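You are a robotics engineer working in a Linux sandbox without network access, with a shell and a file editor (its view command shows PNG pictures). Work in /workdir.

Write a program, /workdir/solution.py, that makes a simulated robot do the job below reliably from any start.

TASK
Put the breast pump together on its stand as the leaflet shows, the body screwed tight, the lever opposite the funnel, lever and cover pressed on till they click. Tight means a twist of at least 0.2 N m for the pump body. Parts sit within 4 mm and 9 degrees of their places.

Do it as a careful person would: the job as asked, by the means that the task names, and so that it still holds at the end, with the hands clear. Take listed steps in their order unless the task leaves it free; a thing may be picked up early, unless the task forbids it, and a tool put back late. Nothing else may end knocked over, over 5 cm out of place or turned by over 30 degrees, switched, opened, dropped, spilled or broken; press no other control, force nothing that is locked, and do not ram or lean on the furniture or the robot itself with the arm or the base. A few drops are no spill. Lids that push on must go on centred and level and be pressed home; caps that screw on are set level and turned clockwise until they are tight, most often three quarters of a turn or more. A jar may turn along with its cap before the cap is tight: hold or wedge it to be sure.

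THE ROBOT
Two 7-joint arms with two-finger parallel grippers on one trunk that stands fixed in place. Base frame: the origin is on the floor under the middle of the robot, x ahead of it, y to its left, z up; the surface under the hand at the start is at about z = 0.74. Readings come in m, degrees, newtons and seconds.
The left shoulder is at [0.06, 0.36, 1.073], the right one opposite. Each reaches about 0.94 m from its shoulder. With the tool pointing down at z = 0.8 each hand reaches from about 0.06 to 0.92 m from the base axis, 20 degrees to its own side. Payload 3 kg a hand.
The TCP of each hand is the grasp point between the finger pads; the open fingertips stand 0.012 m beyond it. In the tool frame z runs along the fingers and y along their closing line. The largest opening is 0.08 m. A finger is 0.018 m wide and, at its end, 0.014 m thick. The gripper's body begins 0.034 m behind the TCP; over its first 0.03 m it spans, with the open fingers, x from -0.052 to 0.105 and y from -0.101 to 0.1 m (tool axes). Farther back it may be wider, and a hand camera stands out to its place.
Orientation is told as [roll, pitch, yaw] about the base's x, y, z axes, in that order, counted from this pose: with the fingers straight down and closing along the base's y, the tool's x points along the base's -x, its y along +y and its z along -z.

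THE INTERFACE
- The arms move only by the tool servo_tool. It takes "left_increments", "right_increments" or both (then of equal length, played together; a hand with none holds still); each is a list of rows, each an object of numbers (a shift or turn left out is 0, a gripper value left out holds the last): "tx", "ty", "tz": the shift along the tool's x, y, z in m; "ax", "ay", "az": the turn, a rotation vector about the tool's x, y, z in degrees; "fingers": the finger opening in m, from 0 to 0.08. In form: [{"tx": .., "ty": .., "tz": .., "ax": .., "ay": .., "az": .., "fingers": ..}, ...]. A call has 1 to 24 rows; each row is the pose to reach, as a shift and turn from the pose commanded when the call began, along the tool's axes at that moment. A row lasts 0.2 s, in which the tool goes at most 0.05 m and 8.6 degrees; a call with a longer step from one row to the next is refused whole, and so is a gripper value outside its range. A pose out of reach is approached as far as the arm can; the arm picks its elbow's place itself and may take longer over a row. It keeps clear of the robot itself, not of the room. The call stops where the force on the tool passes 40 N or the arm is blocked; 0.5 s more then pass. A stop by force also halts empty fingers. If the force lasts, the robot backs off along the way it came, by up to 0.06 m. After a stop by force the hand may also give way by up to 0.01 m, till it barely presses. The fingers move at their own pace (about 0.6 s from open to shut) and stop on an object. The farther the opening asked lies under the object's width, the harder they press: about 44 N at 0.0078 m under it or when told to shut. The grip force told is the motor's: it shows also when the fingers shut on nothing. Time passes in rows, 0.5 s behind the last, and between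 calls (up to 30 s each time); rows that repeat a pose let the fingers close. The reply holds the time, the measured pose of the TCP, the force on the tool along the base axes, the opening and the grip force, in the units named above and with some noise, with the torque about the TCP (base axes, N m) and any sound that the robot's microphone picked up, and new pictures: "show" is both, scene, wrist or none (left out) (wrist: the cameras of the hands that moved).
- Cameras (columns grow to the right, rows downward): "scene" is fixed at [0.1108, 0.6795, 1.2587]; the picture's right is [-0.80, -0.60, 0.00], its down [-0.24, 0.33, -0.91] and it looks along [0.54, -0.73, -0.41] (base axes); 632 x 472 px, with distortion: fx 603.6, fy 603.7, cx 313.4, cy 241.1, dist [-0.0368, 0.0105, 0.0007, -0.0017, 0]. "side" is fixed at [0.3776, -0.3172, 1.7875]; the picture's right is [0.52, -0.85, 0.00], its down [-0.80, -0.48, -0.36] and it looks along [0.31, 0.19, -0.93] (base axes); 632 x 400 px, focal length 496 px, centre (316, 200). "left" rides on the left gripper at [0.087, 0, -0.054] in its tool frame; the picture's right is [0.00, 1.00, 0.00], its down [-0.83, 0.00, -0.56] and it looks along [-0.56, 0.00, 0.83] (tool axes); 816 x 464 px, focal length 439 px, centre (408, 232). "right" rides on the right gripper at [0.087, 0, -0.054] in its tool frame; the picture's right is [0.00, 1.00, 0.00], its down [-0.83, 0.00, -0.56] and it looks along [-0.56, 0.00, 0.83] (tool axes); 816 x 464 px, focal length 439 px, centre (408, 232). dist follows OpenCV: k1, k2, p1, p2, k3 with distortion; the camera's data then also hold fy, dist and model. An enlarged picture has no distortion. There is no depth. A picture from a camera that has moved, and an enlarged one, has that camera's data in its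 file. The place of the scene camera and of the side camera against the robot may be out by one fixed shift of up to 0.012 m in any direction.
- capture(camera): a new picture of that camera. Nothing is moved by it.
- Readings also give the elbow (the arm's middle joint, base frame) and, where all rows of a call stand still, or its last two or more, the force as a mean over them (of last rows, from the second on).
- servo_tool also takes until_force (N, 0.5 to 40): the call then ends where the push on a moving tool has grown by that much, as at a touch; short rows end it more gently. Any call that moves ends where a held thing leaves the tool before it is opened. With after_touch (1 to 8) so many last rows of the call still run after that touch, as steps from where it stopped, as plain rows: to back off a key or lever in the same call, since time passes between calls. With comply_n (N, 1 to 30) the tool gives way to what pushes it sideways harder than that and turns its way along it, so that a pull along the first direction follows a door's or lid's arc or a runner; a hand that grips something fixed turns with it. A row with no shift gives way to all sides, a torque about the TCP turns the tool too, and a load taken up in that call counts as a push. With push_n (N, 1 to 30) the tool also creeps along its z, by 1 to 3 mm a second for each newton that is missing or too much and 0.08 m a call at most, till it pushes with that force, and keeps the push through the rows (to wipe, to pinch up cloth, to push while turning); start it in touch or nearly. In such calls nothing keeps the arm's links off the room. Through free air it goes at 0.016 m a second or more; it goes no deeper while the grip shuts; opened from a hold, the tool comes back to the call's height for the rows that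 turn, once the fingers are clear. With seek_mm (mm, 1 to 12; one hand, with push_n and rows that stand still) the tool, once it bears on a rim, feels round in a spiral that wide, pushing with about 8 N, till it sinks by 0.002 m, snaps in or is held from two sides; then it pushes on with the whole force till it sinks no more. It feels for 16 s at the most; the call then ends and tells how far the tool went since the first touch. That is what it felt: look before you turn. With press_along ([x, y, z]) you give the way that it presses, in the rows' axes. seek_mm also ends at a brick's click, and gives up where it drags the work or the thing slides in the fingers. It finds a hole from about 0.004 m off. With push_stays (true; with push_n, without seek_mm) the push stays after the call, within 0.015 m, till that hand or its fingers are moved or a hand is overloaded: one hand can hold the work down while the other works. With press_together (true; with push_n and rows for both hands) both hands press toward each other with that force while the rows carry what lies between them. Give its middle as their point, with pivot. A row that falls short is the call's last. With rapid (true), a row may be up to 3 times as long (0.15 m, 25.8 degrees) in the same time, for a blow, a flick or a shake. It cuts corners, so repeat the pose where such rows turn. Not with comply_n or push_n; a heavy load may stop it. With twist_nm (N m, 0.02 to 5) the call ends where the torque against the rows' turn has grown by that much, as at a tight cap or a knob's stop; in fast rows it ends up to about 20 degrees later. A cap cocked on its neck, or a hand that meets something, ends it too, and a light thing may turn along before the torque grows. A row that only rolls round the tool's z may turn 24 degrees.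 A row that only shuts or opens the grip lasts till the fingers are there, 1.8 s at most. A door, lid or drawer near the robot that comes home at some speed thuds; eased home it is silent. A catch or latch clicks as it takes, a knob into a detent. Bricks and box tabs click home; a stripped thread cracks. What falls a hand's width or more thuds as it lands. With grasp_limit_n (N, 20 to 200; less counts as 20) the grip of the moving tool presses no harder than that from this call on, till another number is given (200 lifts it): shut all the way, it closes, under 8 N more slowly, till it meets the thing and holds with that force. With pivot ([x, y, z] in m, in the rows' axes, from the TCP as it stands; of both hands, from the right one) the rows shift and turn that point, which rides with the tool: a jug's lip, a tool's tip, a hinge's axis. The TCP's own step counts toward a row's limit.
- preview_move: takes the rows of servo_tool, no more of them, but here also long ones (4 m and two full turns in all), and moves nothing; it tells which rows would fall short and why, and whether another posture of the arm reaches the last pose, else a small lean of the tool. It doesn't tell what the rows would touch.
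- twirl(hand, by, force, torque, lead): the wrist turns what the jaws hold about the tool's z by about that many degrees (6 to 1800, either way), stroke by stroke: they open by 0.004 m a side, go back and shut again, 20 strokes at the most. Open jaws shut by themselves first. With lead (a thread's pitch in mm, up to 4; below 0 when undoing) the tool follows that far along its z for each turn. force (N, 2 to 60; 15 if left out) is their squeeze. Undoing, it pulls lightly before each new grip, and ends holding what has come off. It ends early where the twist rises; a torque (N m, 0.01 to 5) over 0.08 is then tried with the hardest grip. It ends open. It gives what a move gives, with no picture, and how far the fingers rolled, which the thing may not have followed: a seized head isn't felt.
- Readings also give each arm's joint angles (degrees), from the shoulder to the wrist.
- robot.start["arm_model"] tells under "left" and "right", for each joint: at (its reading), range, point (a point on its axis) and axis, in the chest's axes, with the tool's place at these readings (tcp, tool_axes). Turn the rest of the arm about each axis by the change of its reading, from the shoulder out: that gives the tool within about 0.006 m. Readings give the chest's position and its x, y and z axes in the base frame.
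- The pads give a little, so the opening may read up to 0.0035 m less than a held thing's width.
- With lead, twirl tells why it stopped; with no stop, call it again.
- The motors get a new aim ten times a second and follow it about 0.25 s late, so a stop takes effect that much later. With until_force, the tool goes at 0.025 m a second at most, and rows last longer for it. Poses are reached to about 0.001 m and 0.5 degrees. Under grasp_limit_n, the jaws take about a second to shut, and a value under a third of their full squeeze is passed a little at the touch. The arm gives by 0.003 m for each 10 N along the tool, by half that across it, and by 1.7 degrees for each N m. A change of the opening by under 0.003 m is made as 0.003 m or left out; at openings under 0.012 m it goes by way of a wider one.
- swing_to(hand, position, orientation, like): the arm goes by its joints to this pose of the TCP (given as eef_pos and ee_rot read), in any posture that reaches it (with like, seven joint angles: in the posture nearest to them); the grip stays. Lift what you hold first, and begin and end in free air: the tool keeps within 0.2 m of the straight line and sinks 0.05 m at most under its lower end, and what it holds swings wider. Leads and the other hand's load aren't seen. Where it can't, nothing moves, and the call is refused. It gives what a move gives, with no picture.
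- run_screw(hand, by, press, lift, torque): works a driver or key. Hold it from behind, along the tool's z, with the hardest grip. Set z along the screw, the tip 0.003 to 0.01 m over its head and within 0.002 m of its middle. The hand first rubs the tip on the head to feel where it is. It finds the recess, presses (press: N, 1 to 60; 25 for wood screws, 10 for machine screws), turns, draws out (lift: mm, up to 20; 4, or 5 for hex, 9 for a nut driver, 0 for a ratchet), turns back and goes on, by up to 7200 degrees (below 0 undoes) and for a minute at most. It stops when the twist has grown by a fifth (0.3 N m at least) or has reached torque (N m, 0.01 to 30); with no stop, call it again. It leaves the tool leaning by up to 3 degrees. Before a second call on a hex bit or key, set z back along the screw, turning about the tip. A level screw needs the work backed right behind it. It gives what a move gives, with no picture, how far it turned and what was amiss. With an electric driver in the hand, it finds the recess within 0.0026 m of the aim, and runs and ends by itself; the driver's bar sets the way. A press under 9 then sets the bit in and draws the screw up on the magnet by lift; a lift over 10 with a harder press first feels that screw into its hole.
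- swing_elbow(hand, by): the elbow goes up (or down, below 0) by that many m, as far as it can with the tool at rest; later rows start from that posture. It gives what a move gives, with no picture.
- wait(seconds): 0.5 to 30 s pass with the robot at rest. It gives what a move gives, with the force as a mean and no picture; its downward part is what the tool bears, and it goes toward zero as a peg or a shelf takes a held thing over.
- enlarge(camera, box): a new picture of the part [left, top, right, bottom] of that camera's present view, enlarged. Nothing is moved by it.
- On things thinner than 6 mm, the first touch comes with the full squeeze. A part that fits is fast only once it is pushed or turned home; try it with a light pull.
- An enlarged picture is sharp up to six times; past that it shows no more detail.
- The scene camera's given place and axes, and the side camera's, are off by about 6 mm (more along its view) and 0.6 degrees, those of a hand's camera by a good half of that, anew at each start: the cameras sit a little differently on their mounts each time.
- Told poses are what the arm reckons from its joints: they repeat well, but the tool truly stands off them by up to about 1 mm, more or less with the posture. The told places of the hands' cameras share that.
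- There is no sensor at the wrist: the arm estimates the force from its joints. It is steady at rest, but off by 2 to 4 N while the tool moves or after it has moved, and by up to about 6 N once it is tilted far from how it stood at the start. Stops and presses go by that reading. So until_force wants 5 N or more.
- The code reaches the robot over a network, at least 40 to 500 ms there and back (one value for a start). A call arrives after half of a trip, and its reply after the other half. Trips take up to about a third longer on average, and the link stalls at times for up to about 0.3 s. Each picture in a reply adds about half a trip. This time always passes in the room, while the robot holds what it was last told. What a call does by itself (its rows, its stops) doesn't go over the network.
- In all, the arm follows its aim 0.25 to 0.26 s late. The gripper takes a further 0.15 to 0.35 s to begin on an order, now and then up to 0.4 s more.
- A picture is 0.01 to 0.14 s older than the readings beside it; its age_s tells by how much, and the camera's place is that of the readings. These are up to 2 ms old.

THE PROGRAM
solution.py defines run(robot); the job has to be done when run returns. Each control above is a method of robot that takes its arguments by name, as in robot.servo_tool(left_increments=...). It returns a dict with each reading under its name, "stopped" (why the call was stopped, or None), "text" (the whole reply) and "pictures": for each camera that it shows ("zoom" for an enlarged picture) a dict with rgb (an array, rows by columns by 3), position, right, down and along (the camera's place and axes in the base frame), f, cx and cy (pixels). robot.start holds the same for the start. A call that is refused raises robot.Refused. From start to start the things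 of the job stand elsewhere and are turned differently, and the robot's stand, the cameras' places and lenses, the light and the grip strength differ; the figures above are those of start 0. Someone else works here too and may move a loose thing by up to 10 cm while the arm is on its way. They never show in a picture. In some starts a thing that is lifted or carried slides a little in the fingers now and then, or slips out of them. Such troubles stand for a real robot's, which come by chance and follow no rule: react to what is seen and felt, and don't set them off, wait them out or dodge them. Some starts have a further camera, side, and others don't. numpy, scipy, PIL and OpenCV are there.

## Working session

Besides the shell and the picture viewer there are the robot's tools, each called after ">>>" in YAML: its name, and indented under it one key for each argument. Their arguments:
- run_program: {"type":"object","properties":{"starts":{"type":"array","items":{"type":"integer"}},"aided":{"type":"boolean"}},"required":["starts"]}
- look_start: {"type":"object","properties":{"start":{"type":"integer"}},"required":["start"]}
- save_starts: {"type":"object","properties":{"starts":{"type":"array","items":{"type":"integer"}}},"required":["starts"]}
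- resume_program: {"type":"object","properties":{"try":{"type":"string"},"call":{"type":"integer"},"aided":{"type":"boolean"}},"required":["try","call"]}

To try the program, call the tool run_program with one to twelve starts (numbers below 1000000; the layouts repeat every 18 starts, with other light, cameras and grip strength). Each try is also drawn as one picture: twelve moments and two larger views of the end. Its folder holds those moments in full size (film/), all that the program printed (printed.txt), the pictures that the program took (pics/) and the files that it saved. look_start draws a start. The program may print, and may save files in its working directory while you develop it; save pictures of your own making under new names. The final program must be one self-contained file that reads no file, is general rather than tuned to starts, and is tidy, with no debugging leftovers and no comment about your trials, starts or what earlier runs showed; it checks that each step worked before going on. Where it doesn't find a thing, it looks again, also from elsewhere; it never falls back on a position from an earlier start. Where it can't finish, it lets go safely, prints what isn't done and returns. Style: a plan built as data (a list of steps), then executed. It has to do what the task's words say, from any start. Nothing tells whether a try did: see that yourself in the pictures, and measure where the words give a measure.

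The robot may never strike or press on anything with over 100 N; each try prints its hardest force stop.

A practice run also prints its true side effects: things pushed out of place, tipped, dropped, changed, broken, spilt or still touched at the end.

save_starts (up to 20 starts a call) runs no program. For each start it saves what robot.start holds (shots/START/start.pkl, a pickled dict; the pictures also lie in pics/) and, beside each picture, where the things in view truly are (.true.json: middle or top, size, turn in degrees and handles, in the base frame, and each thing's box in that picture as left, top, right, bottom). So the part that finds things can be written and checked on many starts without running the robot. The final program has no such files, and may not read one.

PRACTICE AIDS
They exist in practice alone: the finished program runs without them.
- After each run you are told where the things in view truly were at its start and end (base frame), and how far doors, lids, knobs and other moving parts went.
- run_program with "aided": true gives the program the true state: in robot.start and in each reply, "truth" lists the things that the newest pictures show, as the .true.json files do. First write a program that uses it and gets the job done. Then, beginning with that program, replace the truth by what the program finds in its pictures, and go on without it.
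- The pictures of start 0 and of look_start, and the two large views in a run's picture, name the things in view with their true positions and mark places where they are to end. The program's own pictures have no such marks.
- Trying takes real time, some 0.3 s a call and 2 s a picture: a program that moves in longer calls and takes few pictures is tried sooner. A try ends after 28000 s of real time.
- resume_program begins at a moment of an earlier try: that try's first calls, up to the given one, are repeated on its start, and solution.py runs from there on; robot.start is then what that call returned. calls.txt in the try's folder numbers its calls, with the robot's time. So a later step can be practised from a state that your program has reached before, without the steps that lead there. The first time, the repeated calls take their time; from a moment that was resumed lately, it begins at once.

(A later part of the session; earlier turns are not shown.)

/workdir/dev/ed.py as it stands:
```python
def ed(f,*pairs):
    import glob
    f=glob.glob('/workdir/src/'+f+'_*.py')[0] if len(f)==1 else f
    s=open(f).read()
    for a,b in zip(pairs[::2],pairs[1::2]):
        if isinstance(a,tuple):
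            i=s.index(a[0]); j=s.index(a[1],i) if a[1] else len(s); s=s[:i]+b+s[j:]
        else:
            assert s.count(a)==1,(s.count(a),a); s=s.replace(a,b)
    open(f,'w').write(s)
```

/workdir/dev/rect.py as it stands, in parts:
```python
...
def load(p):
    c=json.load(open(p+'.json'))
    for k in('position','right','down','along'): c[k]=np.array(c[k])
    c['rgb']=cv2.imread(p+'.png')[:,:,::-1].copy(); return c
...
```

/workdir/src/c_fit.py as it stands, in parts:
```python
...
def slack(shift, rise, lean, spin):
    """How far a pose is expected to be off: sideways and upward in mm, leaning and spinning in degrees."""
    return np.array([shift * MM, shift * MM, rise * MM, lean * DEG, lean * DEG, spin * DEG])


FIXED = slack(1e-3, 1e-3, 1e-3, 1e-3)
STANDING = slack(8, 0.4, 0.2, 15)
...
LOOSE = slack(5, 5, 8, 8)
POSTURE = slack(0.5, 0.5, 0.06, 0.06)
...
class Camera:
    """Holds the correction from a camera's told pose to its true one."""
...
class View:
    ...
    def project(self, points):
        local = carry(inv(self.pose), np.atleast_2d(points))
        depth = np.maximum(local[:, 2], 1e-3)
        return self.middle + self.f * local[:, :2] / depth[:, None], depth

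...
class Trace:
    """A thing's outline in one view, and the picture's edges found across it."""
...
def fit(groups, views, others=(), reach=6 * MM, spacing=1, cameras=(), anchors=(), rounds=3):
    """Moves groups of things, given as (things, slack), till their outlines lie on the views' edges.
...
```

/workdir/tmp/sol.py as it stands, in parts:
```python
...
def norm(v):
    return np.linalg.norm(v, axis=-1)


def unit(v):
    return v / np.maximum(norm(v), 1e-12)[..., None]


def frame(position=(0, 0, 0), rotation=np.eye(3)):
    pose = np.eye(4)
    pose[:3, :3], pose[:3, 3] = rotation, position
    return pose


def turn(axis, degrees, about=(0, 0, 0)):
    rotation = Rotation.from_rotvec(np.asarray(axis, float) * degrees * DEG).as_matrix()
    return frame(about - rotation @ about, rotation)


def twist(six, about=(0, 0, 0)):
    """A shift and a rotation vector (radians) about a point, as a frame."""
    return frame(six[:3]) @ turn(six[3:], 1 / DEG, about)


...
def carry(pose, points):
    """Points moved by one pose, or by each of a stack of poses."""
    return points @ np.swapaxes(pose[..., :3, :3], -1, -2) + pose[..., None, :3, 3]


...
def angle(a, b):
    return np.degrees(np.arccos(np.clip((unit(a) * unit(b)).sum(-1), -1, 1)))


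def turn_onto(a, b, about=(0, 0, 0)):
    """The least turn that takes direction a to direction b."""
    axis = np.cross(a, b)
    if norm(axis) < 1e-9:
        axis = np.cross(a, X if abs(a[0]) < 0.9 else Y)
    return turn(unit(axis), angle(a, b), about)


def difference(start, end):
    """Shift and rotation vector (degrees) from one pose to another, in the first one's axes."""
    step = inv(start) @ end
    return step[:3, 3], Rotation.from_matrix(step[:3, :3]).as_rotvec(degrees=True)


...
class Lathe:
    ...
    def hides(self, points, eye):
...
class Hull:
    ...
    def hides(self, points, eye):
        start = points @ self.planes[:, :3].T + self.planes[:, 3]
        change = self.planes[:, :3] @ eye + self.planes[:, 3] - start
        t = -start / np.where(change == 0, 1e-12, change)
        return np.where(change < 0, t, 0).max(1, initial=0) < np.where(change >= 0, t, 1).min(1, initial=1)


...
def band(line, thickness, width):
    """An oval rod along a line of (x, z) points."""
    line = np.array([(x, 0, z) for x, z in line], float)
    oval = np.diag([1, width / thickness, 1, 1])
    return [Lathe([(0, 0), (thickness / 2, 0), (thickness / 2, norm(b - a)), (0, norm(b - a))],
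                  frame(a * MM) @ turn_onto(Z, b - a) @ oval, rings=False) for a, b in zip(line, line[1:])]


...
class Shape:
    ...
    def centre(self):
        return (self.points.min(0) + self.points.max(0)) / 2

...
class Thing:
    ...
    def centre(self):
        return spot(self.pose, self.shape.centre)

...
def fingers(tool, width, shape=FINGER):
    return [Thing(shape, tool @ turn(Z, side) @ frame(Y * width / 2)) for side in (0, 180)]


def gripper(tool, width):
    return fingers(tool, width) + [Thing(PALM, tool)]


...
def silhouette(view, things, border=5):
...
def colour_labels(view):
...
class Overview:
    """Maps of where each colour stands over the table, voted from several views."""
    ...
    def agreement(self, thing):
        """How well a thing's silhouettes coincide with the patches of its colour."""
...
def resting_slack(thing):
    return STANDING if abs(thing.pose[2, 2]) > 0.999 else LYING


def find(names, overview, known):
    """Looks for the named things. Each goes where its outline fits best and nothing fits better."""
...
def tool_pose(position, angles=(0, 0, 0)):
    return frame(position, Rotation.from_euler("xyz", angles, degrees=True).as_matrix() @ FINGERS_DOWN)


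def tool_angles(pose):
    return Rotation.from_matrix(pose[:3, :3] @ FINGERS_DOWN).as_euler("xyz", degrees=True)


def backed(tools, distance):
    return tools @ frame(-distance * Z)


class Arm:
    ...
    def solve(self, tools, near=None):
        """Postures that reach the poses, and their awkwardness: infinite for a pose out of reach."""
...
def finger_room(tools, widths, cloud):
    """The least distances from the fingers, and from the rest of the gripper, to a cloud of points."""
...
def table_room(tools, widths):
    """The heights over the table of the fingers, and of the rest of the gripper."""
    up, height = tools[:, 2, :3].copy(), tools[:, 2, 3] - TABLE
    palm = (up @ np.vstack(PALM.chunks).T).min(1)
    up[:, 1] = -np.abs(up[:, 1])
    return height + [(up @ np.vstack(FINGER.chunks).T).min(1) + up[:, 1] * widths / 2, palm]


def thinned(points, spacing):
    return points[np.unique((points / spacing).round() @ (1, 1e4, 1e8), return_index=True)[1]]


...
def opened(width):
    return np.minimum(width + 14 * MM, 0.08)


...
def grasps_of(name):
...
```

View /workdir/tmp/a.png

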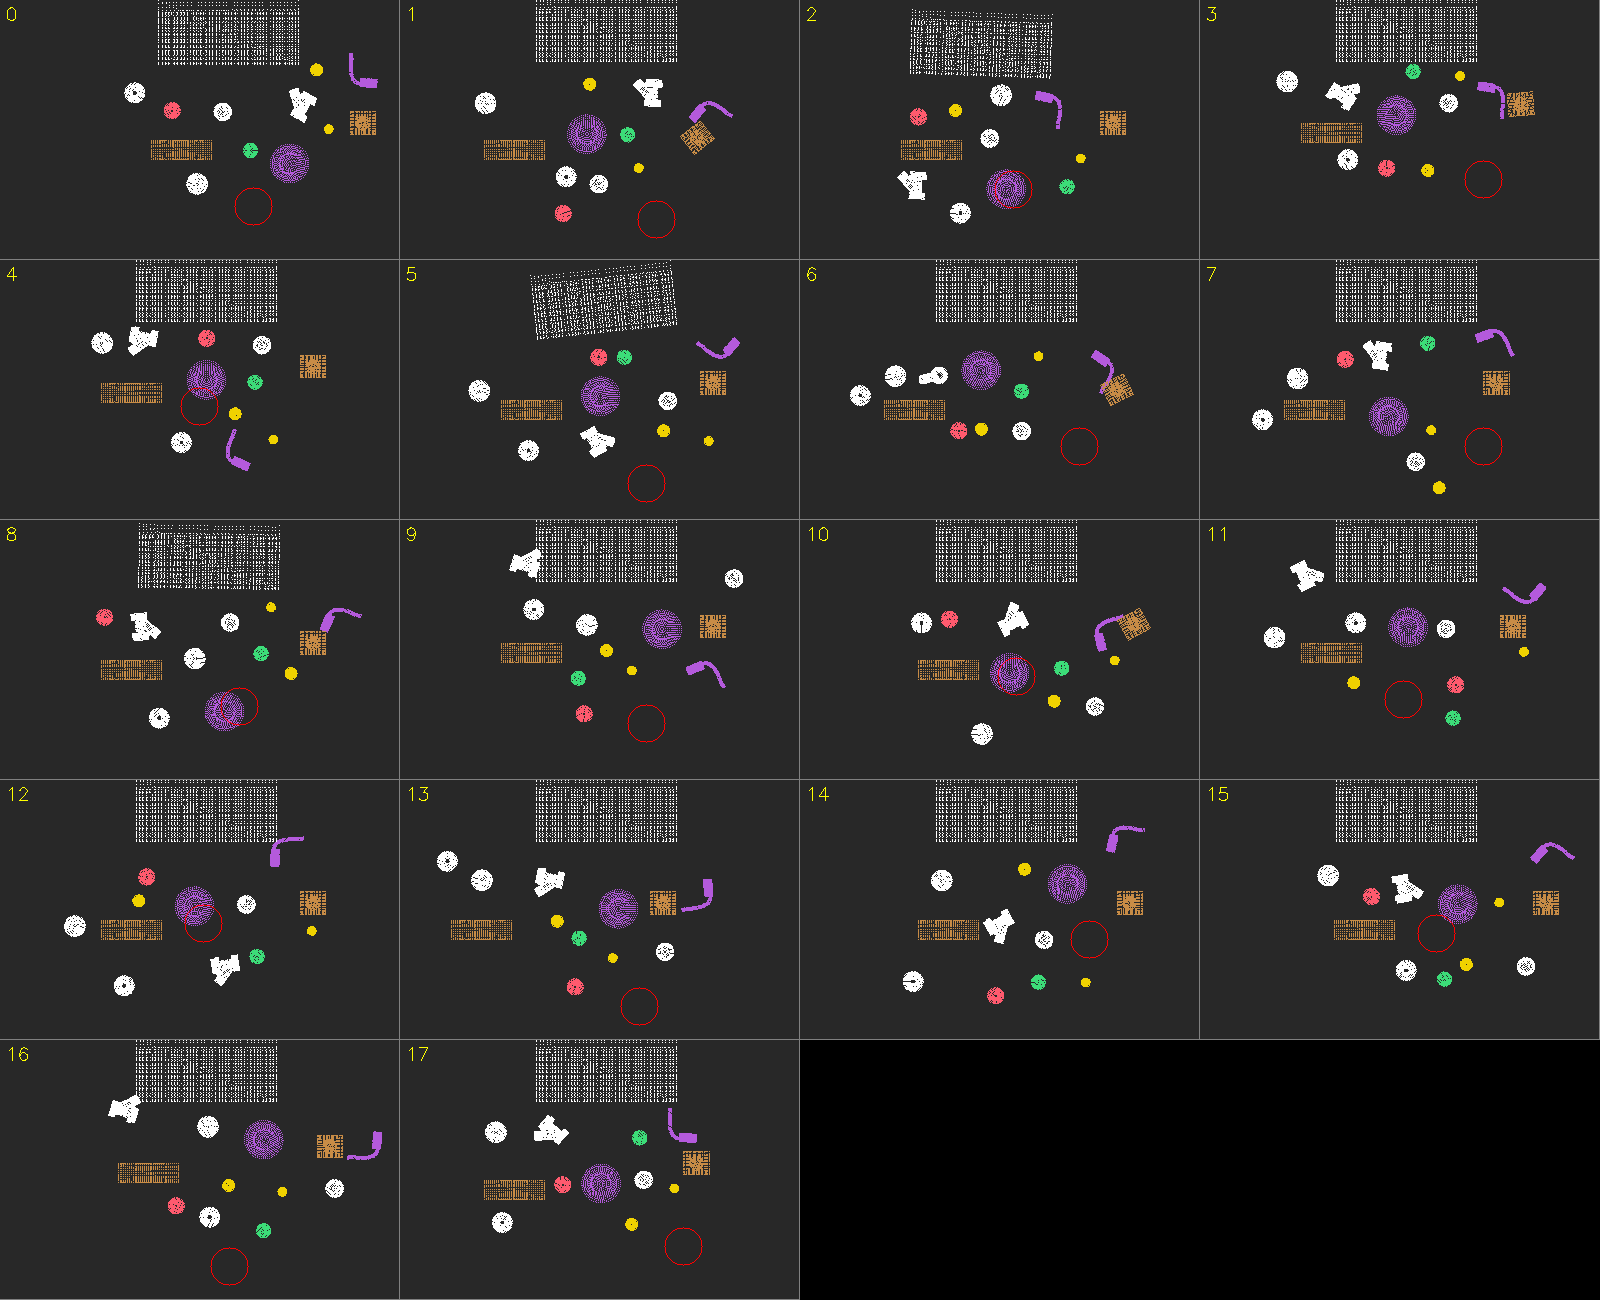

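```bash
cd /workdir && cat > src/f_hand.py <<'E'
# ------------------------------------------------------------------ the hands

class Setback(Exception):
    """Something didn't go as planned. The step is tried again after a fresh look."""


def straight(start, end, stride):
    shift, spin = difference(start, end)
    count = int(max(norm(shift) / stride, norm(spin) / min(8, 600 * stride))) + 1
    return [start @ twist(np.r_[shift, spin * DEG] * (k + 1) / count) for k in range(count)]


def close_to(pose, other, millimetres, degrees):
    shift, spin = difference(pose, other)
    return norm(shift) < millimetres * MM and norm(spin) < degrees


class Hand:
    """An arm with its gripper and its camera. `aim` is the pose last commanded, `tool` the one read."""

    def __init__(self, call, name, start):
        self.call, self.name, self.side = call, name, 1 if name == "left" else -1
        self.arm = Arm(start["arm_model"][name], frame(start["chest position"], np.transpose(start["chest axes"])))
        self.camera, self.other, self.load, self.hold, self.busy = Camera(), None, None, None, False
        self.read(start)
        self.aim = self.tool
        self.finder = View(start["pictures"][name], self.camera)
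        self.eye = inv(self.tool) @ self.finder.told

    def read(self, reply):
        position, angles, self.joints, self.width, self.force, self.torque = (
            np.array(reply[f"{self.name}_{key}"], float)
            for key in ("eef_pos", "ee_rot", "joint angles", "grip_width", "contact_force", "ft_torque"))
        self.force = np.array(reply.get(f"{self.name}_mean force", self.force), float)
        self.tool = tool_pose(position, angles)
        if self.load:
            self.load.pose = self.tool @ self.hold

    def take_on(self, thing):
        self.load, self.hold = thing, inv(self.tool) @ thing.pose

    def servo(self, poses, opening=None, **options):
        """Runs through the poses, a row each. Returns why the arm stopped early, or None."""
        for first in range(0, len(poses), 20):
            batch = poses[first:first + 20]
            rows = [dict(zip(("tx", "ty", "tz", "ax", "ay", "az"), np.concatenate(difference(self.aim, pose)).tolist()))
                    for pose in batch]
            if opening is not None:
                rows[0]["fingers"] = float(opening)
            stopped = self.call("servo_tool", **{f"{self.name}_increments": rows}, **options)["stopped"]
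            self.aim = self.tool if stopped else batch[-1]
            if stopped:
                return stopped
        return None

    def slide(self, goal, stride=0.03, **options):
        return self.servo(straight(self.aim, goal, stride), **options)

    def move(self, goal, stride=0.03, **options):
        """Goes straight to a pose in free air."""
        for _ in range(3):
            stopped = self.slide(goal, stride, **options)
            if stopped:
                raise Setback(f"the {self.name} arm was stopped: {stopped}")
            if close_to(self.tool, goal, 2, 1):
                return
            self.servo([self.aim])
            if close_to(self.tool, goal, 2, 1):
                return
            self.aim = self.tool
        if not close_to(self.tool, goal, 5, 2.5):
            raise Setback(f"the {self.name} arm fell short")

    def grip(self, force=200):
        return self.servo([self.aim], 0, grasp_limit_n=force)

    def open(self, width):
        self.load = None
        self.servo([self.aim], min(width, 0.08))

    def hull(self):
        """Points on the gripper and its load, in the tool's axes."""
        points = [thing.points for thing in gripper(np.eye(4), self.width)]
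        if self.load:
            points.append(carry(self.hold, self.load.shape.points))
        return thinned(np.vstack(points), 0.02)

    def cloud(self, joints=None):
        """Points on the whole arm, as it stands or in another posture."""
        joints = np.atleast_2d(self.joints if joints is None else joints)
        ball = unit(np.array([corner for corner in box(*[(-1, 0, 1)] * 3) if any(corner)], float))
        links = self.arm.spheres(joints)[:, :, None] + Arm.RADII[:, None, None] * ball
        return np.vstack([links.reshape(-1, 3), carry(self.arm.tools(joints), self.hull()).reshape(-1, 3)])

    def as_view(self, picture, play):
        return View(picture, self.camera, fingers(self.tool, self.width) + gripper(self.other.tool, self.other.width), play)

    def look(self, play=POSTURE):
        return self.as_view(self.call("capture", camera=self.name)["pictures"][self.name], play)

    def zoom(self, points, border=12 * MM, play=FIXED):
        """An enlarged view of some points."""
        self.finder.told, self.finder.nudge, size = self.tool @ self.eye, np.eye(4), self.finder.size
        pixels, depth = self.finder.project(points)
        spread = border * self.finder.f / np.median(depth)
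        low, high = np.clip(pixels.min(0) - spread, 0, size), np.clip(pixels.max(0) + spread, 0, size)
        span = size * np.clip(((high - low) / size).max(), 1 / 6, 1)
        corner = np.clip((low + high - span) / 2, 0, size - span)
        reply = self.call("enlarge", camera=self.name, box=np.r_[corner, corner + span].astype(int).tolist())
        return self.as_view(reply["pictures"]["zoom"], play)


E
cat > src/g_scene.py <<'E'
# ------------------------------------------------------------------ the bench: what is where, and ways through it

HOVER = 0.075
REST = (0.40, 0.44, 1.13)
# Places to look from, for the left hand: x, y, pitch and yaw. The right hand mirrors them.
LOOKOUTS = [(0.38, 0.2, 8, 0), (0.6, 0.2, 10, 70), (0.72, 0.3, 0, 5), (0.68, 0.5, 5, -30), (0.52, 0.52, 8, -90)]
MORE_LOOKOUTS = [(0.33, 0.42, 0, 20), (0.42, 0.2, 5, 110), (0.76, 0.42, 0, 45), (0.76, 0.42, 0, -75)]


class Bench:
    def __init__(self, robot):
        self.robot, self.heard = robot, ""
        self.things, self.pump, self.table_top = {}, [], None
        self.hands = left, right = [Hand(self.call, name, robot.start) for name in ("left", "right")]
        left.other, right.other = right, left

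    def call(self, control, **arguments):
        try:
            reply = getattr(self.robot, control)(**arguments)
        except self.robot.Refused as refusal:
            raise Setback(f"{control} was refused: {refusal}") from refusal
        if "left_eef_pos" in reply:
            for hand in self.hands:
                hand.read(reply)
        self.heard += reply["text"].lower()
        return reply

    def cloud(self, *without):
        """Points on all that stands on the table."""
        skipped = list(without) + [hand.load for hand in self.hands]
        return np.vstack([np.zeros((1, 3))] + [thing.points for thing in self.things.values() if thing not in skipped])

    def built(self, first=0):
        return [self.things[name] for name in self.pump[first:]]

    # -------------------------------------------------------------- moving

    def clearances(self, hand, path, obstacles):
        """For each posture, the room round the arm, its gripper and its load."""
        hull = hand.hull()
        points = np.concatenate([hand.arm.spheres(path), carry(hand.arm.tools(path), hull)], axis=1)
        room = np.minimum(obstacles.query(points, distance_upper_bound=0.13)[0], points[..., 2] - TABLE)
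        return np.minimum((room - np.r_[Arm.RADII, np.zeros(len(hull))]).min(1), 0.06)

    def way(self, hand, joints):
        """The lowest clear path of postures to the given one, or None."""
        obstacles = cKDTree(np.vstack([thinned(self.cloud(), 8 * MM), hand.other.cloud()]))
        ends = np.array([hand.joints, joints])
        tools = hand.arm.tools(ends)
        needed = min(0.04, 0.8 * self.clearances(hand, ends, obstacles).min() - 3 * MM)
        rest = hand.arm.solve(self.rest(hand)[None])[0][0]
        heights = [0] + [tools[:, 2, 3].max() + rise for rise in (0, 0.05, 0.1, 0.16, 0.24)]
        for detour, height in itertools.product(([], [rest]), heights):
            raised = tools.copy()
            raised[:, 2, 3] = np.maximum(tools[:, 2, 3], height)
            (first, last), _ = hand.arm.solve(raised, ends)
            stops = [ends[0], first, *detour, last, ends[1]]
            path = np.vstack([np.linspace(a, b, int(np.abs(b - a).max() / 1.5) + 2)[1:] for a, b in zip(stops, stops[1:])])
            if self.clearances(hand, path[::2], obstacles).min() >= needed:
                return path
        return None

    def travel(self, hand, goal, joints=None, opening=None):
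        """Takes a hand to a pose, clear of everything. The other hand makes way if it has to and may."""
        joints = hand.arm.solve(goal[None], joints)[0][0]
        crowded = self.clearances(hand, joints[None], cKDTree(hand.other.cloud()))[0] < 0.055
        path = self.way(hand, joints)
        if (crowded or path is None) and not hand.other.busy:
            was_busy, hand.busy = hand.busy, True
            self.travel(hand.other, self.rest(hand.other))
            hand.busy, path = was_busy, self.way(hand, joints)
        if path is None:
            raise Setback(f"no clear way for the {hand.name} arm")
        rows, tools = [hand.aim], list(hand.arm.tools(path[:-1])) + [goal]
        for tool, following in zip(tools, tools[1:] + [None]):
            if following is None or not close_to(rows[-1], following, 44, 7.9):
                rows += straight(rows[-1], tool, 0.045)
        stopped = hand.servo(rows[1:] + [goal], opening)
        if stopped:
            raise Setback(f"the {hand.name} arm was stopped: {stopped}")
        if np.abs(hand.joints - joints)[1:].max() > 30 or not close_to(hand.tool, goal, 10, 4):
            log("posture", hand.joints, joints, difference(hand.tool, goal))
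            self.call("swing_to", hand=hand.name, position=goal[:3, 3].tolist(), orientation=tool_angles(goal).tolist(),
                      like=joints.tolist())
            hand.aim = hand.tool
        if not close_to(hand.tool, goal, 2, 1):
            hand.aim = hand.tool
            hand.move(goal)

    def rest(self, hand):
        return tool_pose(np.multiply(REST, (1, hand.side, 1)))

    def appraise(self, hand, tools, openings, costs, cloud, least=2.5 * MM):
        """Adds to each pose's cost what it takes to come at it along the tool's z. Also gives the postures before."""
        joints, costs = np.zeros((len(tools), 7)), np.array(costs, float)
        openings, obstacles = np.broadcast_to(openings, len(tools)), cKDTree(cloud)
        apart = norm(cloud - tools[:, :3, 3].mean(0))
        near = np.vstack([cloud[apart < 0.08], thinned(cloud[(apart >= 0.08) & (apart < 0.28)], 7 * MM)])

        def charge(live, room, floor, scale):
            costs[live] += np.where(room > floor, np.exp((floor - np.maximum(room, floor)) / scale), np.inf)

        live = np.isfinite(costs)
        for room, floor, scale in zip(table_room(tools[live], openings[live]), (2 * MM, 7 * MM), (2 * MM, 8 * MM)):
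            charge(live, room, floor, scale)
        live = np.isfinite(costs)
        there, awkward = hand.arm.solve(tools[live])
        joints[live], before = hand.arm.solve(backed(tools[live], HOVER), there)
        costs[live] += (awkward + before) / 2
        spheres = hand.arm.spheres(there)
        room = np.minimum(obstacles.query(spheres, distance_upper_bound=0.12)[0], spheres[..., 2] - TABLE)
        charge(live, (room - Arm.RADII).min(1), 5 * MM, 0.01)
        for back in (0, 0.02, 0.045):
            live = np.isfinite(costs)
            tips, palm = finger_room(backed(tools[live], back), openings[live], near)
            charge(live, tips, least, 2 * least + MM)
            charge(live, palm, least + 3 * MM, 8 * MM)
        return joints, costs

    # -------------------------------------------------------------- looking

    def tour(self, lookouts):
        views = []
        for x, y, pitch, yaw in lookouts:
            for hand in self.hands:
                if not hand.load:
                    self.travel(hand, tool_pose((x, y * hand.side, 1.15), (0, pitch, yaw * hand.side)), opening=0.08)
                    views.append(hand.look())
        return views

    def survey(self):
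        """Finds everything anew. The first survey also settles how the cameras sit on the hands."""
        first, views = not self.things, self.tour(LOOKOUTS)
        anchors = [(pad, hand.zoom(pad.points)) for hand in self.hands
                   for pad in fingers(hand.tool, hand.width, PAD)] if first else []
        if not self.recognise(views, anchors):
            self.recognise(views + self.tour(MORE_LOOKOUTS), anchors)

    def recognise(self, views, anchors):
        cameras, before = [hand.camera for hand in self.hands] if anchors else [], self.things
        if anchors:
            fit([], [view for _, view in anchors], reach=10 * MM, cameras=cameras, anchors=anchors, rounds=4)
            for view in views:
                view.play = slack(2, 2, 0.3, 0.3)
        overview = Overview(views)
        found = {name: thing for name, thing in before.items() if any(hand.load is thing for hand in self.hands)}
        for names in (["leaflet"], ["block", "post", "stand"], list(SHAPES)):
            found |= find([name for name in names if name not in found], overview, list(found.values()))
            if self.pump and "stand" in names[:3] and len(names) == 3:
                self.follow_stand(found.get("stand"), views)
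                found |= {name: before[name] for name in self.pump}
            if anchors and len(found) > 2:
                for view in views:
                    view.play = POSTURE
                fit([([thing], resting_slack(thing)) for thing in found.values()], views, reach=8 * MM, spacing=2,
                    cameras=cameras, anchors=anchors)
        self.things = {name: before[name] for name in FIXTURES if name in before} | found
        self.table_top = ndimage.distance_transform_edt(overview.top) * CELL
        log("survey", {n: (t.centre * 1000).round().tolist() + [round(angle(t.pose[:3, 2], Z))] for n, t in found.items()}, [difference(np.eye(4), h.camera.mount) for h in self.hands])
        return len(self.things) == len(SHAPES)

    def follow_stand(self, seen, views):
        """Carries what is built along with the stand, if that has been seen elsewhere."""
        if seen and norm((seen.centre - self.things["stand"].centre)[:2]) > 4 * MM:
            shift = frame((seen.centre - self.things["stand"].centre) * (1, 1, 0))
            spins = range(0, 360, 15) if "body" in self.pump else [0]
            refit(self.built(), STANDING, views, (), [turn(Z, spin, seen.centre) @ shift for spin in spins], enough=1)

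    def unchanged(self, view, skip=()):
        """Whether no bare table shows where things are thought to be."""
        labels = colour_labels(view)
        for name, thing in self.things.items():
            inside = labels[ndimage.binary_erosion(silhouette(view, [thing], 0), iterations=2) & (labels > 0)]
            if thing not in skip and len(inside) > 150 and (inside == LABEL["table"]).mean() > 0.6:
                log("changed", name, len(inside), (inside == LABEL["table"]).mean())
                return False
        return True

    def inspect(self, hand, part):
        """Takes a close look at a part on the table."""
        if not self.unchanged(hand.look(), [part]):
            raise Setback("something on the table has been moved")
        view = hand.zoom(part.points)
        support = refit([part], resting_slack(part), [view], self.things.values(), nudges(4 * MM))
        log("inspect", support, part.centre * 1000, shot([view], [part], self))
        if support < 0.38:
            raise Setback("a part isn't lying as it was seen before")

    def watch(self, hand, points, worker_joints):
        """Brings a free hand's camera to where it sees some points past the other arm. Tells if it could."""
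        target, worker = points.mean(0), hand.other
        tools = np.array([frame(target) @ turn(Z, around) @ turn(Y, 90 + slope) @ turn(Z, 90) @ frame(-distance * Z)
                          @ inv(hand.eye) for around in AROUND for slope in (15, 25, 35) for distance in (0.3, 0.37)])
        joints, costs = hand.arm.solve(tools)
        live = np.flatnonzero(np.isfinite(costs))
        room = self.clearances(hand, joints[live], cKDTree(np.vstack([self.cloud(), worker.cloud(worker_joints)])))
        costs[live[room < 0.05]] = np.inf
        working = worker.arm.tools(worker_joints[:1])[0]
        for k in np.flatnonzero(np.isfinite(costs)):
            eye = (tools[k] @ hand.eye)[:3, 3]
            hidden = np.any([thing.hides(points[::25], eye) for thing in gripper(working, worker.width)], axis=0)
            costs[k] += 5 * hidden.mean() + 2 * (unit(eye - target) @ unit((working @ worker.eye)[:3, 3] - target)) ** 2
            costs[k] += np.abs(joints[k] - hand.joints).max() / 200
        best = np.argmin(costs)
        log("watch", hand.name, costs[best], tools[best][:3, 3], tool_angles(tools[best]))
        if np.isfinite(costs[best]) and not close_to(hand.tool, tools[best], 25, 4):
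            self.travel(hand, tools[best], joints[best], 0.08)
        return np.isfinite(costs[best])


E
cat >> src/c_fit.py <<'E'
def nudges(size):
    return [np.eye(4)] + [frame(sign * size * axis) for axis in (X, Y) for sign in (-1, 1)]


def refit(things, play, views, others, changes, enough=0.5):
    """Fits a group from several changes of its pose, till one is supported well enough; keeps the best."""
    starts, best = [thing.pose for thing in things], (-1, None)
    for change in changes:
        for thing, start in zip(things, starts):
            thing.pose = change @ start
        results = [support for support, share in fit([(things, play)], views, others).values() if share > 0.1]
        best = max(best, (np.mean(results or [0]), [thing.pose for thing in things]), key=lambda entry: entry[0])
        if best[0] > enough:
            break
    for thing, pose in zip(things, best[1]):
        thing.pose = pose
    return best[0]


E
cat > src/h_fetch.py <<'E'
# ------------------------------------------------------------------ getting a part into the right hand

def runs(costs):
    """For each grasp, the least cost among those that differ from it only by the turn round the band."""
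    return np.repeat(costs.reshape(-1, len(AROUND)).min(1), len(AROUND))


def eased(width):
    return np.minimum(width + 8 * MM, 0.08)


class Handling(Bench):
    def taking(self, hand, name, wanted=0):
        part, grasps = self.things[name], grasps_of(name)
        tools = part.pose @ grasps.poses
        slant, roll = angle(tools[:, :3, 2], -Z), np.abs(90 - angle(tools[:, :3, 1], Z))
        costs = np.where((slant < 62) & (roll < 30), (slant / 35) ** 2 + (roll / 20) ** 2, np.inf)
        costs += grasps.costs + np.where(np.isfinite(wanted), 0, np.inf)
        return self.appraise(hand, tools, opened(grasps.widths), costs, self.cloud(part))

    def setting(self, hand, name, goal, any_spin, costs):
        """What it costs, for each grasp, to set the part in its place."""
        grasps = grasps_of(name)
        costs = self.appraise(hand, goal @ grasps.poses, eased(grasps.widths), costs, self.cloud(self.things[name]), 0)[1]
        return (runs(costs) if any_spin else costs) + grasps.costs

    def fetch(self, name, goal, any_spin, hands):
        """Returns one of the hands, holding the part so that it can bring it to its goal."""
        grasps = grasps_of(name)
        setting = {hand: self.setting(hand, name, goal, any_spin, grasps.seating) for hand in hands}
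        choices = []
        for hand in hands:
            joints, costs = self.taking(hand, name, setting[hand])
            k = np.argmin(costs + setting[hand])
            choices.append((costs[k] + setting[hand][k], hand, k, joints[k], False))
        if min(choice[0] for choice in choices) > 12:
            for hand in hands:
                joints, costs = self.taking(hand.other, name)
                across = np.abs(grasps.poses[:, 2, 2] + 1) > 0.4
                for k in [k for k in np.argsort(costs) if np.isfinite(costs[k]) and across[k]][:120]:
                    taken = self.alongside(name, grasps.poses[k], grasps.widths[k], setting[hand]).min()
                    choices.append((4 + costs[k] + taken, hand.other, k, joints[k], True))
        cost, hand, k, joints, pass_on = min(choices, key=lambda choice: choice[0])
        log("fetch", name, hand.name, cost, pass_on, grasps.widths[k], grasps.poses[k][:3, 3] * 1000, grasps.poses[k][:3, 2], [s.min() for s in setting.values()])
        if not np.isfinite(cost):
            raise Setback(f"no way to take the {name} to its place")
        self.pick(hand, self.things[name], grasps.poses[k], grasps.widths[k], joints)
        if pass_on:
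            self.hand_over(hand, name, setting[hand.other])
        return hand.other if pass_on else hand

    def pick(self, hand, part, grasp, width, joints):
        self.travel(hand, backed(part.pose @ grasp, HOVER), joints, opened(width))
        self.inspect(hand, part)
        self.close_on(hand, part.pose @ grasp, width)
        hand.take_on(part)
        hand.move(frame(0.012 * Z) @ hand.aim, 6 * MM)
        hand.move(frame(0.05 * Z) @ hand.aim, 0.02)
        self.check_load(hand)

    def close_on(self, hand, tool, width):
        hand.move(backed(tool, 0.04), opening=opened(width))
        stopped = hand.slide(tool, 5 * MM, until_force=14)
        if stopped and not close_to(hand.tool, tool, 3, 3):
            raise Setback(f"the {hand.name} hand met something on its way to a part")
        hand.grip()
        log("grip", hand.width * 1000, width * 1000, difference(tool, hand.tool)[0] * 1000)
        if not 0.6 * width - 2 * MM < hand.width < width + 9 * MM:
            hand.open(opened(width))
            raise Setback(f"the {hand.name} hand didn't get hold of a part")

    def check_load(self, hand, views=()):
        """Measures how the load sits in the fingers."""
        part, tool = hand.load, hand.tool
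        if hand.width < 2 * MM:
            raise Setback("a part has slipped out of the fingers")
        views = [hand.zoom(part.points), *views]
        slips = [np.eye(4)] + [turn(tool[:3, 1], tilt, tool[:3, 3]) for tilt in (-12, 12, -25, 25, -45, 45)]
        slips += [frame(sign * 6 * MM * tool[:3, k]) for k in (0, 2) for sign in (-1, 1)]
        slips += [turn(tool[:3, k], tilt, tool[:3, 3]) for k in (0, 2) for tilt in (-15, 15)]
        support = refit([part], LOOSE, views, self.things.values(), slips)
        log("in hand", support, difference(hand.hold, inv(hand.tool) @ part.pose)[0] * 1000, difference(hand.hold, inv(hand.tool) @ part.pose)[1], shot(views, [part], self))
        hand.take_on(part)
        return support

    def alongside(self, name, held, width, costs):
        """Adds to the grasps' costs how near they bring the gripper to one that holds the part already."""
        grasps, costs = grasps_of(name), np.where(costs < costs.min() + 3, costs, np.inf)
        holder = thinned(np.vstack([thing.points for thing in gripper(held, width)]), 7 * MM)
        for back in (0, 0.03):
            live = np.isfinite(costs)
            room = finger_room(backed(grasps.poses[live], back), opened(grasps.widths[live]), holder).min(0)
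            costs[live] += np.where(room > 6 * MM, 6 * np.exp(-np.abs(room) / 0.008), np.inf)
        return costs

    def meeting(self, giver, grasp):
        """Where the giver holds its load out so that the other hand can take it by the grasp."""
        taker, held = giver.other, inv(giver.hold)
        across = unit(held[:3, 2] - grasp[:3, 2])
        shared = unit(np.cross(across, np.cross(held[:3, 2] + grasp[:3, 2] + 0.01 * held[:3, 0], across)))
        local = inv(frame(giver.load.shape.centre, np.c_[np.cross(across, shared), across, shared]))
        level = frame(rotation=np.c_[giver.side * X, -giver.side * Y, -Z])
        turns = np.array([turn(Z, yaw) @ turn(X, roll) @ turn(Y, pitch) @ level @ local
                          for yaw, roll, pitch in box((-30, 0, 30), (-25, 0, 25), (-50, -25, 0, 20))])
        obstacles = cKDTree(self.cloud())
        spots = [spot_ for spot_ in box((0.44, 0.53, 0.62), (-0.18, -0.09, 0, 0.09, 0.18), (0.9, 0.97, 1.08))
                 if obstacles.query(spot_)[0] > 0.11]
        poses = np.concatenate([frame(spot_) @ turns for spot_ in spots])
        tools = poses @ held, poses @ grasp
        (giving, one), (taking, two) = giver.arm.solve(tools[0]), taker.arm.solve(tools[1])
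        costs = one + two + taker.arm.solve(backed(tools[1], HOVER), taking)[1] / 4 + 8 * poses[:, 2, 3]
        for k in np.argsort(costs)[:min(600, np.isfinite(costs).sum())]:
            gaps = norm(giver.arm.spheres(giving[[k]])[0, :, None] - taker.arm.spheres(taking[[k]])[0])
            if ((gaps - Arm.RADII - Arm.RADII[:, None]).min() > 0.04 and self.clearances(giver, giving[[k]], obstacles) > 0.045
                    and self.clearances(taker, taking[[k]], obstacles) > 0.045):
                log("meeting", costs[k], poses[k][:3, 3], giving[k], taking[k])
                return tools[0][k], giving[k], taking[k]
        raise Setback("no place for the hands to meet")

    def hand_over(self, giver, name, setting):
        taker, part, grasps = giver.other, giver.load, grasps_of(name)
        costs = self.alongside(name, inv(giver.hold), giver.width, setting)
        k = np.argmin(costs)
        log("hand over", costs[k], setting[k], grasps.poses[k][:3, 0])
        if not np.isfinite(costs[k]):
            raise Setback(f"the {name} can't be passed on as it is held")
        tool, giving, taking = self.meeting(giver, grasps.poses[k])
        self.travel(giver, tool, giving)
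        giver.busy = True
        self.travel(taker, backed(part.pose @ grasps.poses[k], HOVER), taking, opened(grasps.widths[k]))
        if self.check_load(giver, [taker.zoom(part.points, play=POSTURE)]) < 0.3:
            raise Setback(f"the {name} isn't seen in the hand")
        self.close_on(taker, part.pose @ grasps.poses[k], grasps.widths[k])
        giver.open(opened(giver.width))
        taker.take_on(part)
        giver.busy = False
        giver.move(backed(giver.aim, HOVER), 0.02)
        self.check_load(taker, [giver.zoom(part.points, play=POSTURE)])


E
cat > src/i_job.py <<'E'
# ------------------------------------------------------------------ putting the parts together

class Assembly(Handling):
    def push(self, hand, direction, force, unloaded, farthest=0.03, click=False):
        """Leans along a direction till the arm bears that force, or till a click. Tells whether it clicked."""
        self.heard, start = "", hand.aim[:3, 3]
        for _ in range(20):
            missing = force - (unloaded - hand.force) @ direction
            log("push", force - missing, (hand.tool[:3, 3] - start) @ direction * 1000, hand.force - unloaded)
            if abs(missing) < 2 or (click and "click" in self.heard) or (hand.tool[:3, 3] - start) @ direction > farthest:
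                break
            goal = frame(np.clip(0.3 * missing, -8, 3) * MM * direction) @ hand.aim
            if hand.servo(straight(hand.aim, goal, 2 * MM) + [goal] * 2):
                break
        return "click" in self.heard

    def let_go(self, hand, width):
        hand.open(eased(width))
        hand.slide(backed(hand.aim, 0.02), 0.01)
        hand.move(backed(hand.aim, HOVER - 0.02))
        hand.busy = False

    def free_spot(self, part, room):
        """A place on the table that both arms reach well, with room round it."""
        spots = np.vstack([part.centre[:2], np.mgrid[0.38:0.76:0.01, -0.26:0.27:0.01].reshape(2, -1).T])
        free = cKDTree(self.cloud(part)[:, :2]).query(spots)[0]
        inland = ndimage.map_coordinates(self.table_top, ((spots - CORNER) / CELL).T[::-1], order=0)
        reach = np.max([norm(spots - hand.arm.points[0, :2]) for hand in self.hands], axis=0)
        merit = (np.minimum(free, room) + 0.3 * np.minimum(inland, 0.15) - 1.5 * norm(spots - (0.55, 0)) ** 2
                 - 3 * np.maximum(reach - 0.73, 0) - (np.minimum(free, inland) < part.shape.radius + 0.015))
        merit[0] += 0.025
        return spots[np.argmax(merit)]

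    def bring(self, hand, goal, any_spin, bias=0):
        """The tool's pose that puts the load at its goal, and the posture just before it."""
        tools = np.array([goal @ turn(Z, spin) @ inv(hand.hold) for spin in (AROUND if any_spin else [0])])
        joints, costs = self.appraise(hand, tools, eased(hand.width), np.zeros(len(tools)), self.cloud(), -3 * MM)
        costs += np.abs(joints - hand.joints).max(1) / 300 + bias * joints[:, 6] * hand.arm.roll / 100
        k = np.argmin(costs)
        if not np.isfinite(costs[k]):
            raise Setback("a part can't be brought to its place as it is held")
        return tools[k], joints[k]

    def set_out(self, name):
        """Sets the stand where both hands can work on it."""
        part = self.things[name]
        goal = frame(np.r_[self.free_spot(part, 0.15), TABLE])
        log("spot", goal[:3, 3], part.centre)
        if norm((goal - part.pose)[:2, 3]) > 5 * MM or part.pose[2, 2] < 0.99:
            hand = self.fetch(name, goal, True, self.hands)
            tool, joints = self.bring(hand, goal, True)
            self.travel(hand, frame(0.07 * Z) @ tool, joints)
            unloaded = hand.force
            hand.move(frame(0.012 * Z) @ tool, 0.015)
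            hand.slide(tool, 4 * MM, until_force=14)
            self.push(hand, -Z, 3, unloaded, 6 * MM)
            self.let_go(hand, hand.width + 2 * MM)
            part.pose = frame(np.r_[part.centre[:2], TABLE])
            self.inspect(hand, part)
        self.pump.append(name)

    def measure(self, hand, watched, focus):
        """Fits the load and the pump to close views from both hands."""
        part, tops = hand.load, self.built(1) or self.built()
        points = np.vstack([thing.points for thing in tops])
        points = np.vstack([points[norm(points - focus) < 0.06], part.points])
        views = [hand.zoom(points, 6 * MM)] + ([hand.other.zoom(points, play=POSTURE)] if watched else [])
        own = [Thing(t.shape, t.pose) for t in [part] + tops]  # dev
        fit([(own[:1], LOOSE), (own[1:], slack(3, 0.7, 1, 8))], views[:1], [t for t in self.things.values() if t not in tops + [part]])  # dev
        was = tops[-1].pose  # dev
        result = fit([([part], LOOSE), (tops[::-1], slack(3, 0.7, 1, 8))], views, self.things.values())
        log("measure", np.array(list(result.values())).ravel(), "pump", (tops[-1].pose - was)[:3, 3] * 1000, angle(tops[-1].pose[:3, 2], Z), "own", (own[0].pose - part.pose - own[-1].pose + tops[-1].pose)[:3, 3] * 1000, shot(views, [part] + tops, self))
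        hand.take_on(part)
        seen = [result[thing][0] for thing in tops if result[thing][1] > 0.1]
        if result[part][0] < 0.3 or max(seen, default=0) < 0.3:
            raise Setback("the pump or the held part isn't where it was")

    def insert(self, name, onto, seat, depth, short=0, force=4, click=False, bias=0):
        """Fetches a part, lines it up over its seat and puts it in."""
        part, any_spin = self.things[name], name != "lever"

        def goal(out=0):
            return self.things[onto].pose @ seat @ frame(out * MM * Z)

        hand = self.fetch(name, goal(short), any_spin, self.hands)
        tool, joints = self.bring(hand, goal(short), any_spin, bias)
        axis = goal()[:3, 2]
        line = np.array([frame(out * MM * axis) @ tool for out in (depth, 0, depth + 50)])
        postures = hand.arm.solve(line, joints)[0]
        self.travel(hand, line[2], postures[2])
        hand.busy = True
        watched = self.watch(hand.other, carry(goal(depth / 2), part.shape.points), postures)
        hand.move(frame(-(short + 32) * MM * axis) @ line[2])
        for lap in range(5):
            self.measure(hand, watched, goal(depth)[:3, 3])
            axis = goal()[:3, 2]
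            change = frame(goal(depth + 7)[:3, 3] - part.pose[:3, 3]) @ turn_onto(part.pose[:3, 2], axis, part.pose[:3, 3])
            if not any_spin:
                change = goal(depth + 7) @ inv(part.pose)
            log("line up", difference(part.pose, change @ part.pose)[0] * 1000, difference(part.pose, change @ part.pose)[1])
            if lap and close_to(part.pose, change @ part.pose, 1.5, 2):
                break
            hand.slide(change @ hand.aim, 6 * MM)
        else:
            raise Setback(f"the {name} can't be lined up")
        unloaded, home = hand.force, frame(-(depth + 7 - short) * MM * axis) @ change @ hand.aim
        hand.servo([change @ hand.aim] + straight(change @ hand.aim, home, 4 * MM), until_force=15)
        log("in", (inv(goal()) @ part.pose)[:3, 3] * 1000, hand.force - unloaded)
        if force:
            clicked = self.push(hand, -axis, force, unloaded, click=click)
            log("pushed", clicked, (inv(goal()) @ part.pose)[:3, 3] * 1000)
            self.push(hand, -axis, 2, unloaded)
        log("eased", (inv(goal()) @ part.pose)[:3, 3] * 1000)
        self.let_go(hand, hand.width + 2 * MM)
        points = np.vstack([part.points, self.things[onto].points])
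        views = [hand.zoom(points)] + ([hand.other.zoom(points, play=POSTURE)] if watched else [])
        tops = self.built(1) or self.built()
        result = fit([([part], slack(2, 3, 3, 8)), (tops[::-1], slack(2, 0.7, 1, 8))], views, self.things.values(), 4 * MM)
        log("seated", name, np.array(list(result.values())).ravel(), (inv(goal()) @ part.pose)[:3, 3] * 1000, angle(goal()[:3, 2], part.pose[:3, 2]), shot(views, [part] + tops, self))
        self.pump.append(name)


def above(height):
    return frame(height * MM * Z)


E
cat > src/z_plan.py <<'E'
PLAN = [
    ("set_out", "stand", {}),
    ("insert", "bottle", dict(onto="stand", seat=above(12), depth=34)),
    ("insert", "valve", dict(onto="bottle", seat=above(82), depth=12)),
    ("insert", "body", dict(onto="bottle", seat=above(87), depth=19)),
]


def run(robot):
    job = Assembly(robot)
    job.survey()
    for action, name, options in PLAN:
        getattr(job, action)(name, **options)
E
cat > dev/tail.py <<'E'


# ---- dev harness
import pickle, time, traceback, base64, zlib, os
np.set_printoptions(precision=2, suppress=True, linewidth=250, legacy='1.25')
_S = dict(n=0, clock=0, shots=0, t0=time.time(), job=None, states={})
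_f = open('log.txt', 'w')
def _fmt(x):
    if isinstance(x, (float, np.floating)) or (isinstance(x, np.ndarray) and x.ndim == 0): return '%.3g' % x
    if isinstance(x, (list, tuple)): return '(' + ' '.join(map(_fmt, x)) + ')'
    if isinstance(x, np.ndarray): return '[' + ' '.join('%g' % round(v, 1 if abs(x).max() > 1.5 else 2) for v in x.ravel()) + ']'
    if isinstance(x, dict): return ' '.join(k + _fmt(v) for k, v in x.items())
    return str(x)
def log(*a): print('#%d %.0fs' % (_S['n'], _S['clock']), *map(_fmt, a), file=_f, flush=True)
def shot(views, things, job):
    ims = []
    for v in views:
        im = np.array(v.picture['rgb'])
        for t in things:
            tr = Trace(t, v, list(job.things.values()), 2 * MM)
            if len(tr.local):
                for p, s in zip(tr.pixels.round().astype(int), tr.support()): im[p[1]-1:p[1]+2, p[0]-1:p[0]+2] = (0, 255, 0) if s > .4 else (255, 0, 0)
        ims.append(cv2.resize(im, (816, 464))[::-1, ::-1])
    name = 'v%03d.jpg' % _S['n']; cv2.imwrite(name, np.hstack(ims)[..., ::-1]); return name
def _state(j):
    return dict(things={n: t.pose for n, t in j.things.items()}, pump=list(j.pump), extra={k: getattr(j, k) for k in getattr(j, 'KEEP', ())},
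                hands=[dict(aim=h.aim, mount=h.camera.mount, hold=h.hold, busy=h.busy, load=[n for n, t in j.things.items() if t is h.load]) for h in j.hands])
class _Robot:
    def __init__(s, r): s.r = r; s.Refused = r.Refused; s.start = r.start
    def __getattr__(s, k):
        def f(**a):
            if _S['job']: _S['states'][_S['n']] = _state(_S['job'])
            r = getattr(s.r, k)(**a); _S['n'] += 1; _S['clock'] = r.get('clock', _S['clock']); _S['last'] = r
            ex = [l for l in r['text'].split('\n') if l and not l.startswith(('left_', 'right_', 'chest', 'clock', 'left j', 'right j', 'stops so'))]
            if k not in ('enlarge', 'capture') and (ex or r['stopped']): log('TEXT', k, r['stopped'], '|', ' / '.join(ex)[:400])
            return r
        return f
_init = Bench.__init__
def _new(self, robot):
    _init(self, robot); _S['job'] = self
    if RESUME:
        st = RESUME['state']; self.things = {n: Thing(SHAPES[n], p) for n, p in st['things'].items()}; self.pump = st['pump']
        for k, v in st['extra'].items(): setattr(self, k, v)
        top = np.zeros(CELLS[::-1]); top[50:520, 50:300] = 1; self.table_top = ndimage.distance_transform_edt(top) * CELL
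        for h, d in zip(self.hands, st['hands']):
            h.aim, h.camera.mount, h.hold, h.busy = d['aim'], d['mount'], d['hold'], d['busy']
            h.load = self.things[d['load'][0]] if d['load'] else None
        self.call('capture', camera='left')
Bench.__init__ = _new
_run = run
def run(robot):
    r = _Robot(robot)
    if RESUME:
        r.start = RESUME['start']; _S['n'] = RESUME['n']
        for h in ('left', 'right'): r.start['pictures'][h]['rgb'] = np.zeros((464, 816, 3), np.uint8)
    try: (EXPERIMENT or _run)(r)
    except BaseException: log(traceback.format_exc()); print(traceback.format_exc()[-500:])
    if _S['job']: _S['states'][_S['n']] = _state(_S['job'])
    st = {k: v for k, v in r.start.items() if k not in ('pictures', 'truth', 'text')}
    st['pictures'] = {h: {k: v for k, v in r.start['pictures'][h].items() if k != 'rgb'} for h in ('left', 'right')}
    pickle.dump((st, _S['states']), open('states.pkl', 'wb')); log('END real', time.time() - _S['t0'], 'cpu', time.process_time())
RESUME = None
EXPERIMENT = None
E
cat > dev/build.py <<'E'
"""build.py [-r try call] [-e experiment.py] | final"""
import sys,glob,pickle,base64,zlib,re
src=''.join(open(f).read() for f in sorted(glob.glob('/workdir/src/[a-z]_*.py'))); a=sys.argv[1:]
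if a==['final']:
    src=''.join(l for l in src.splitlines(True) if not re.match(r'\s*log\(',l) and not l.rstrip().endswith('# dev'))
else:
    src+=open('/workdir/dev/tail.py').read()
    if '-r' in a:
        t,n=a[a.index('-r')+1],int(a[a.index('-r')+2]); st,S=pickle.load(open(f'/workdir/runs/{t}/states.pkl','rb'))
        src+='RESUME = pickle.loads(zlib.decompress(base64.b64decode(%r)))\n'%base64.b64encode(zlib.compress(pickle.dumps(dict(start=st,state=S[n],n=n))))
    if '-e' in a: src+=open(a[a.index('-e')+1]).read()
compile(src,'s','exec'); open('/workdir/solution.py','w').write(src); print(len(src.splitlines()),'lines')
E
cd dev; python3 - <<'E'
from ed import ed
ed('d','thing.dbg = (support, overview.agreement(thing))','thing.dbg = (support, overview.agreement(thing))  # dev','if merit > 0.8])','if merit > 1.2 or found.get(name) is thing])','if merit > 0.8 and','if merit > 1.05 and')
ed('e','''
    def chain(self''','''        self.roll = np.sign(self.axes[6] @ self.tool[:3, 2])

    def chain(self''')
ed('g','2 * least + MM','2 * max(least, 0) + MM')
E
cd ..; python3 dev/build.py
```

```text
1533 lines
```

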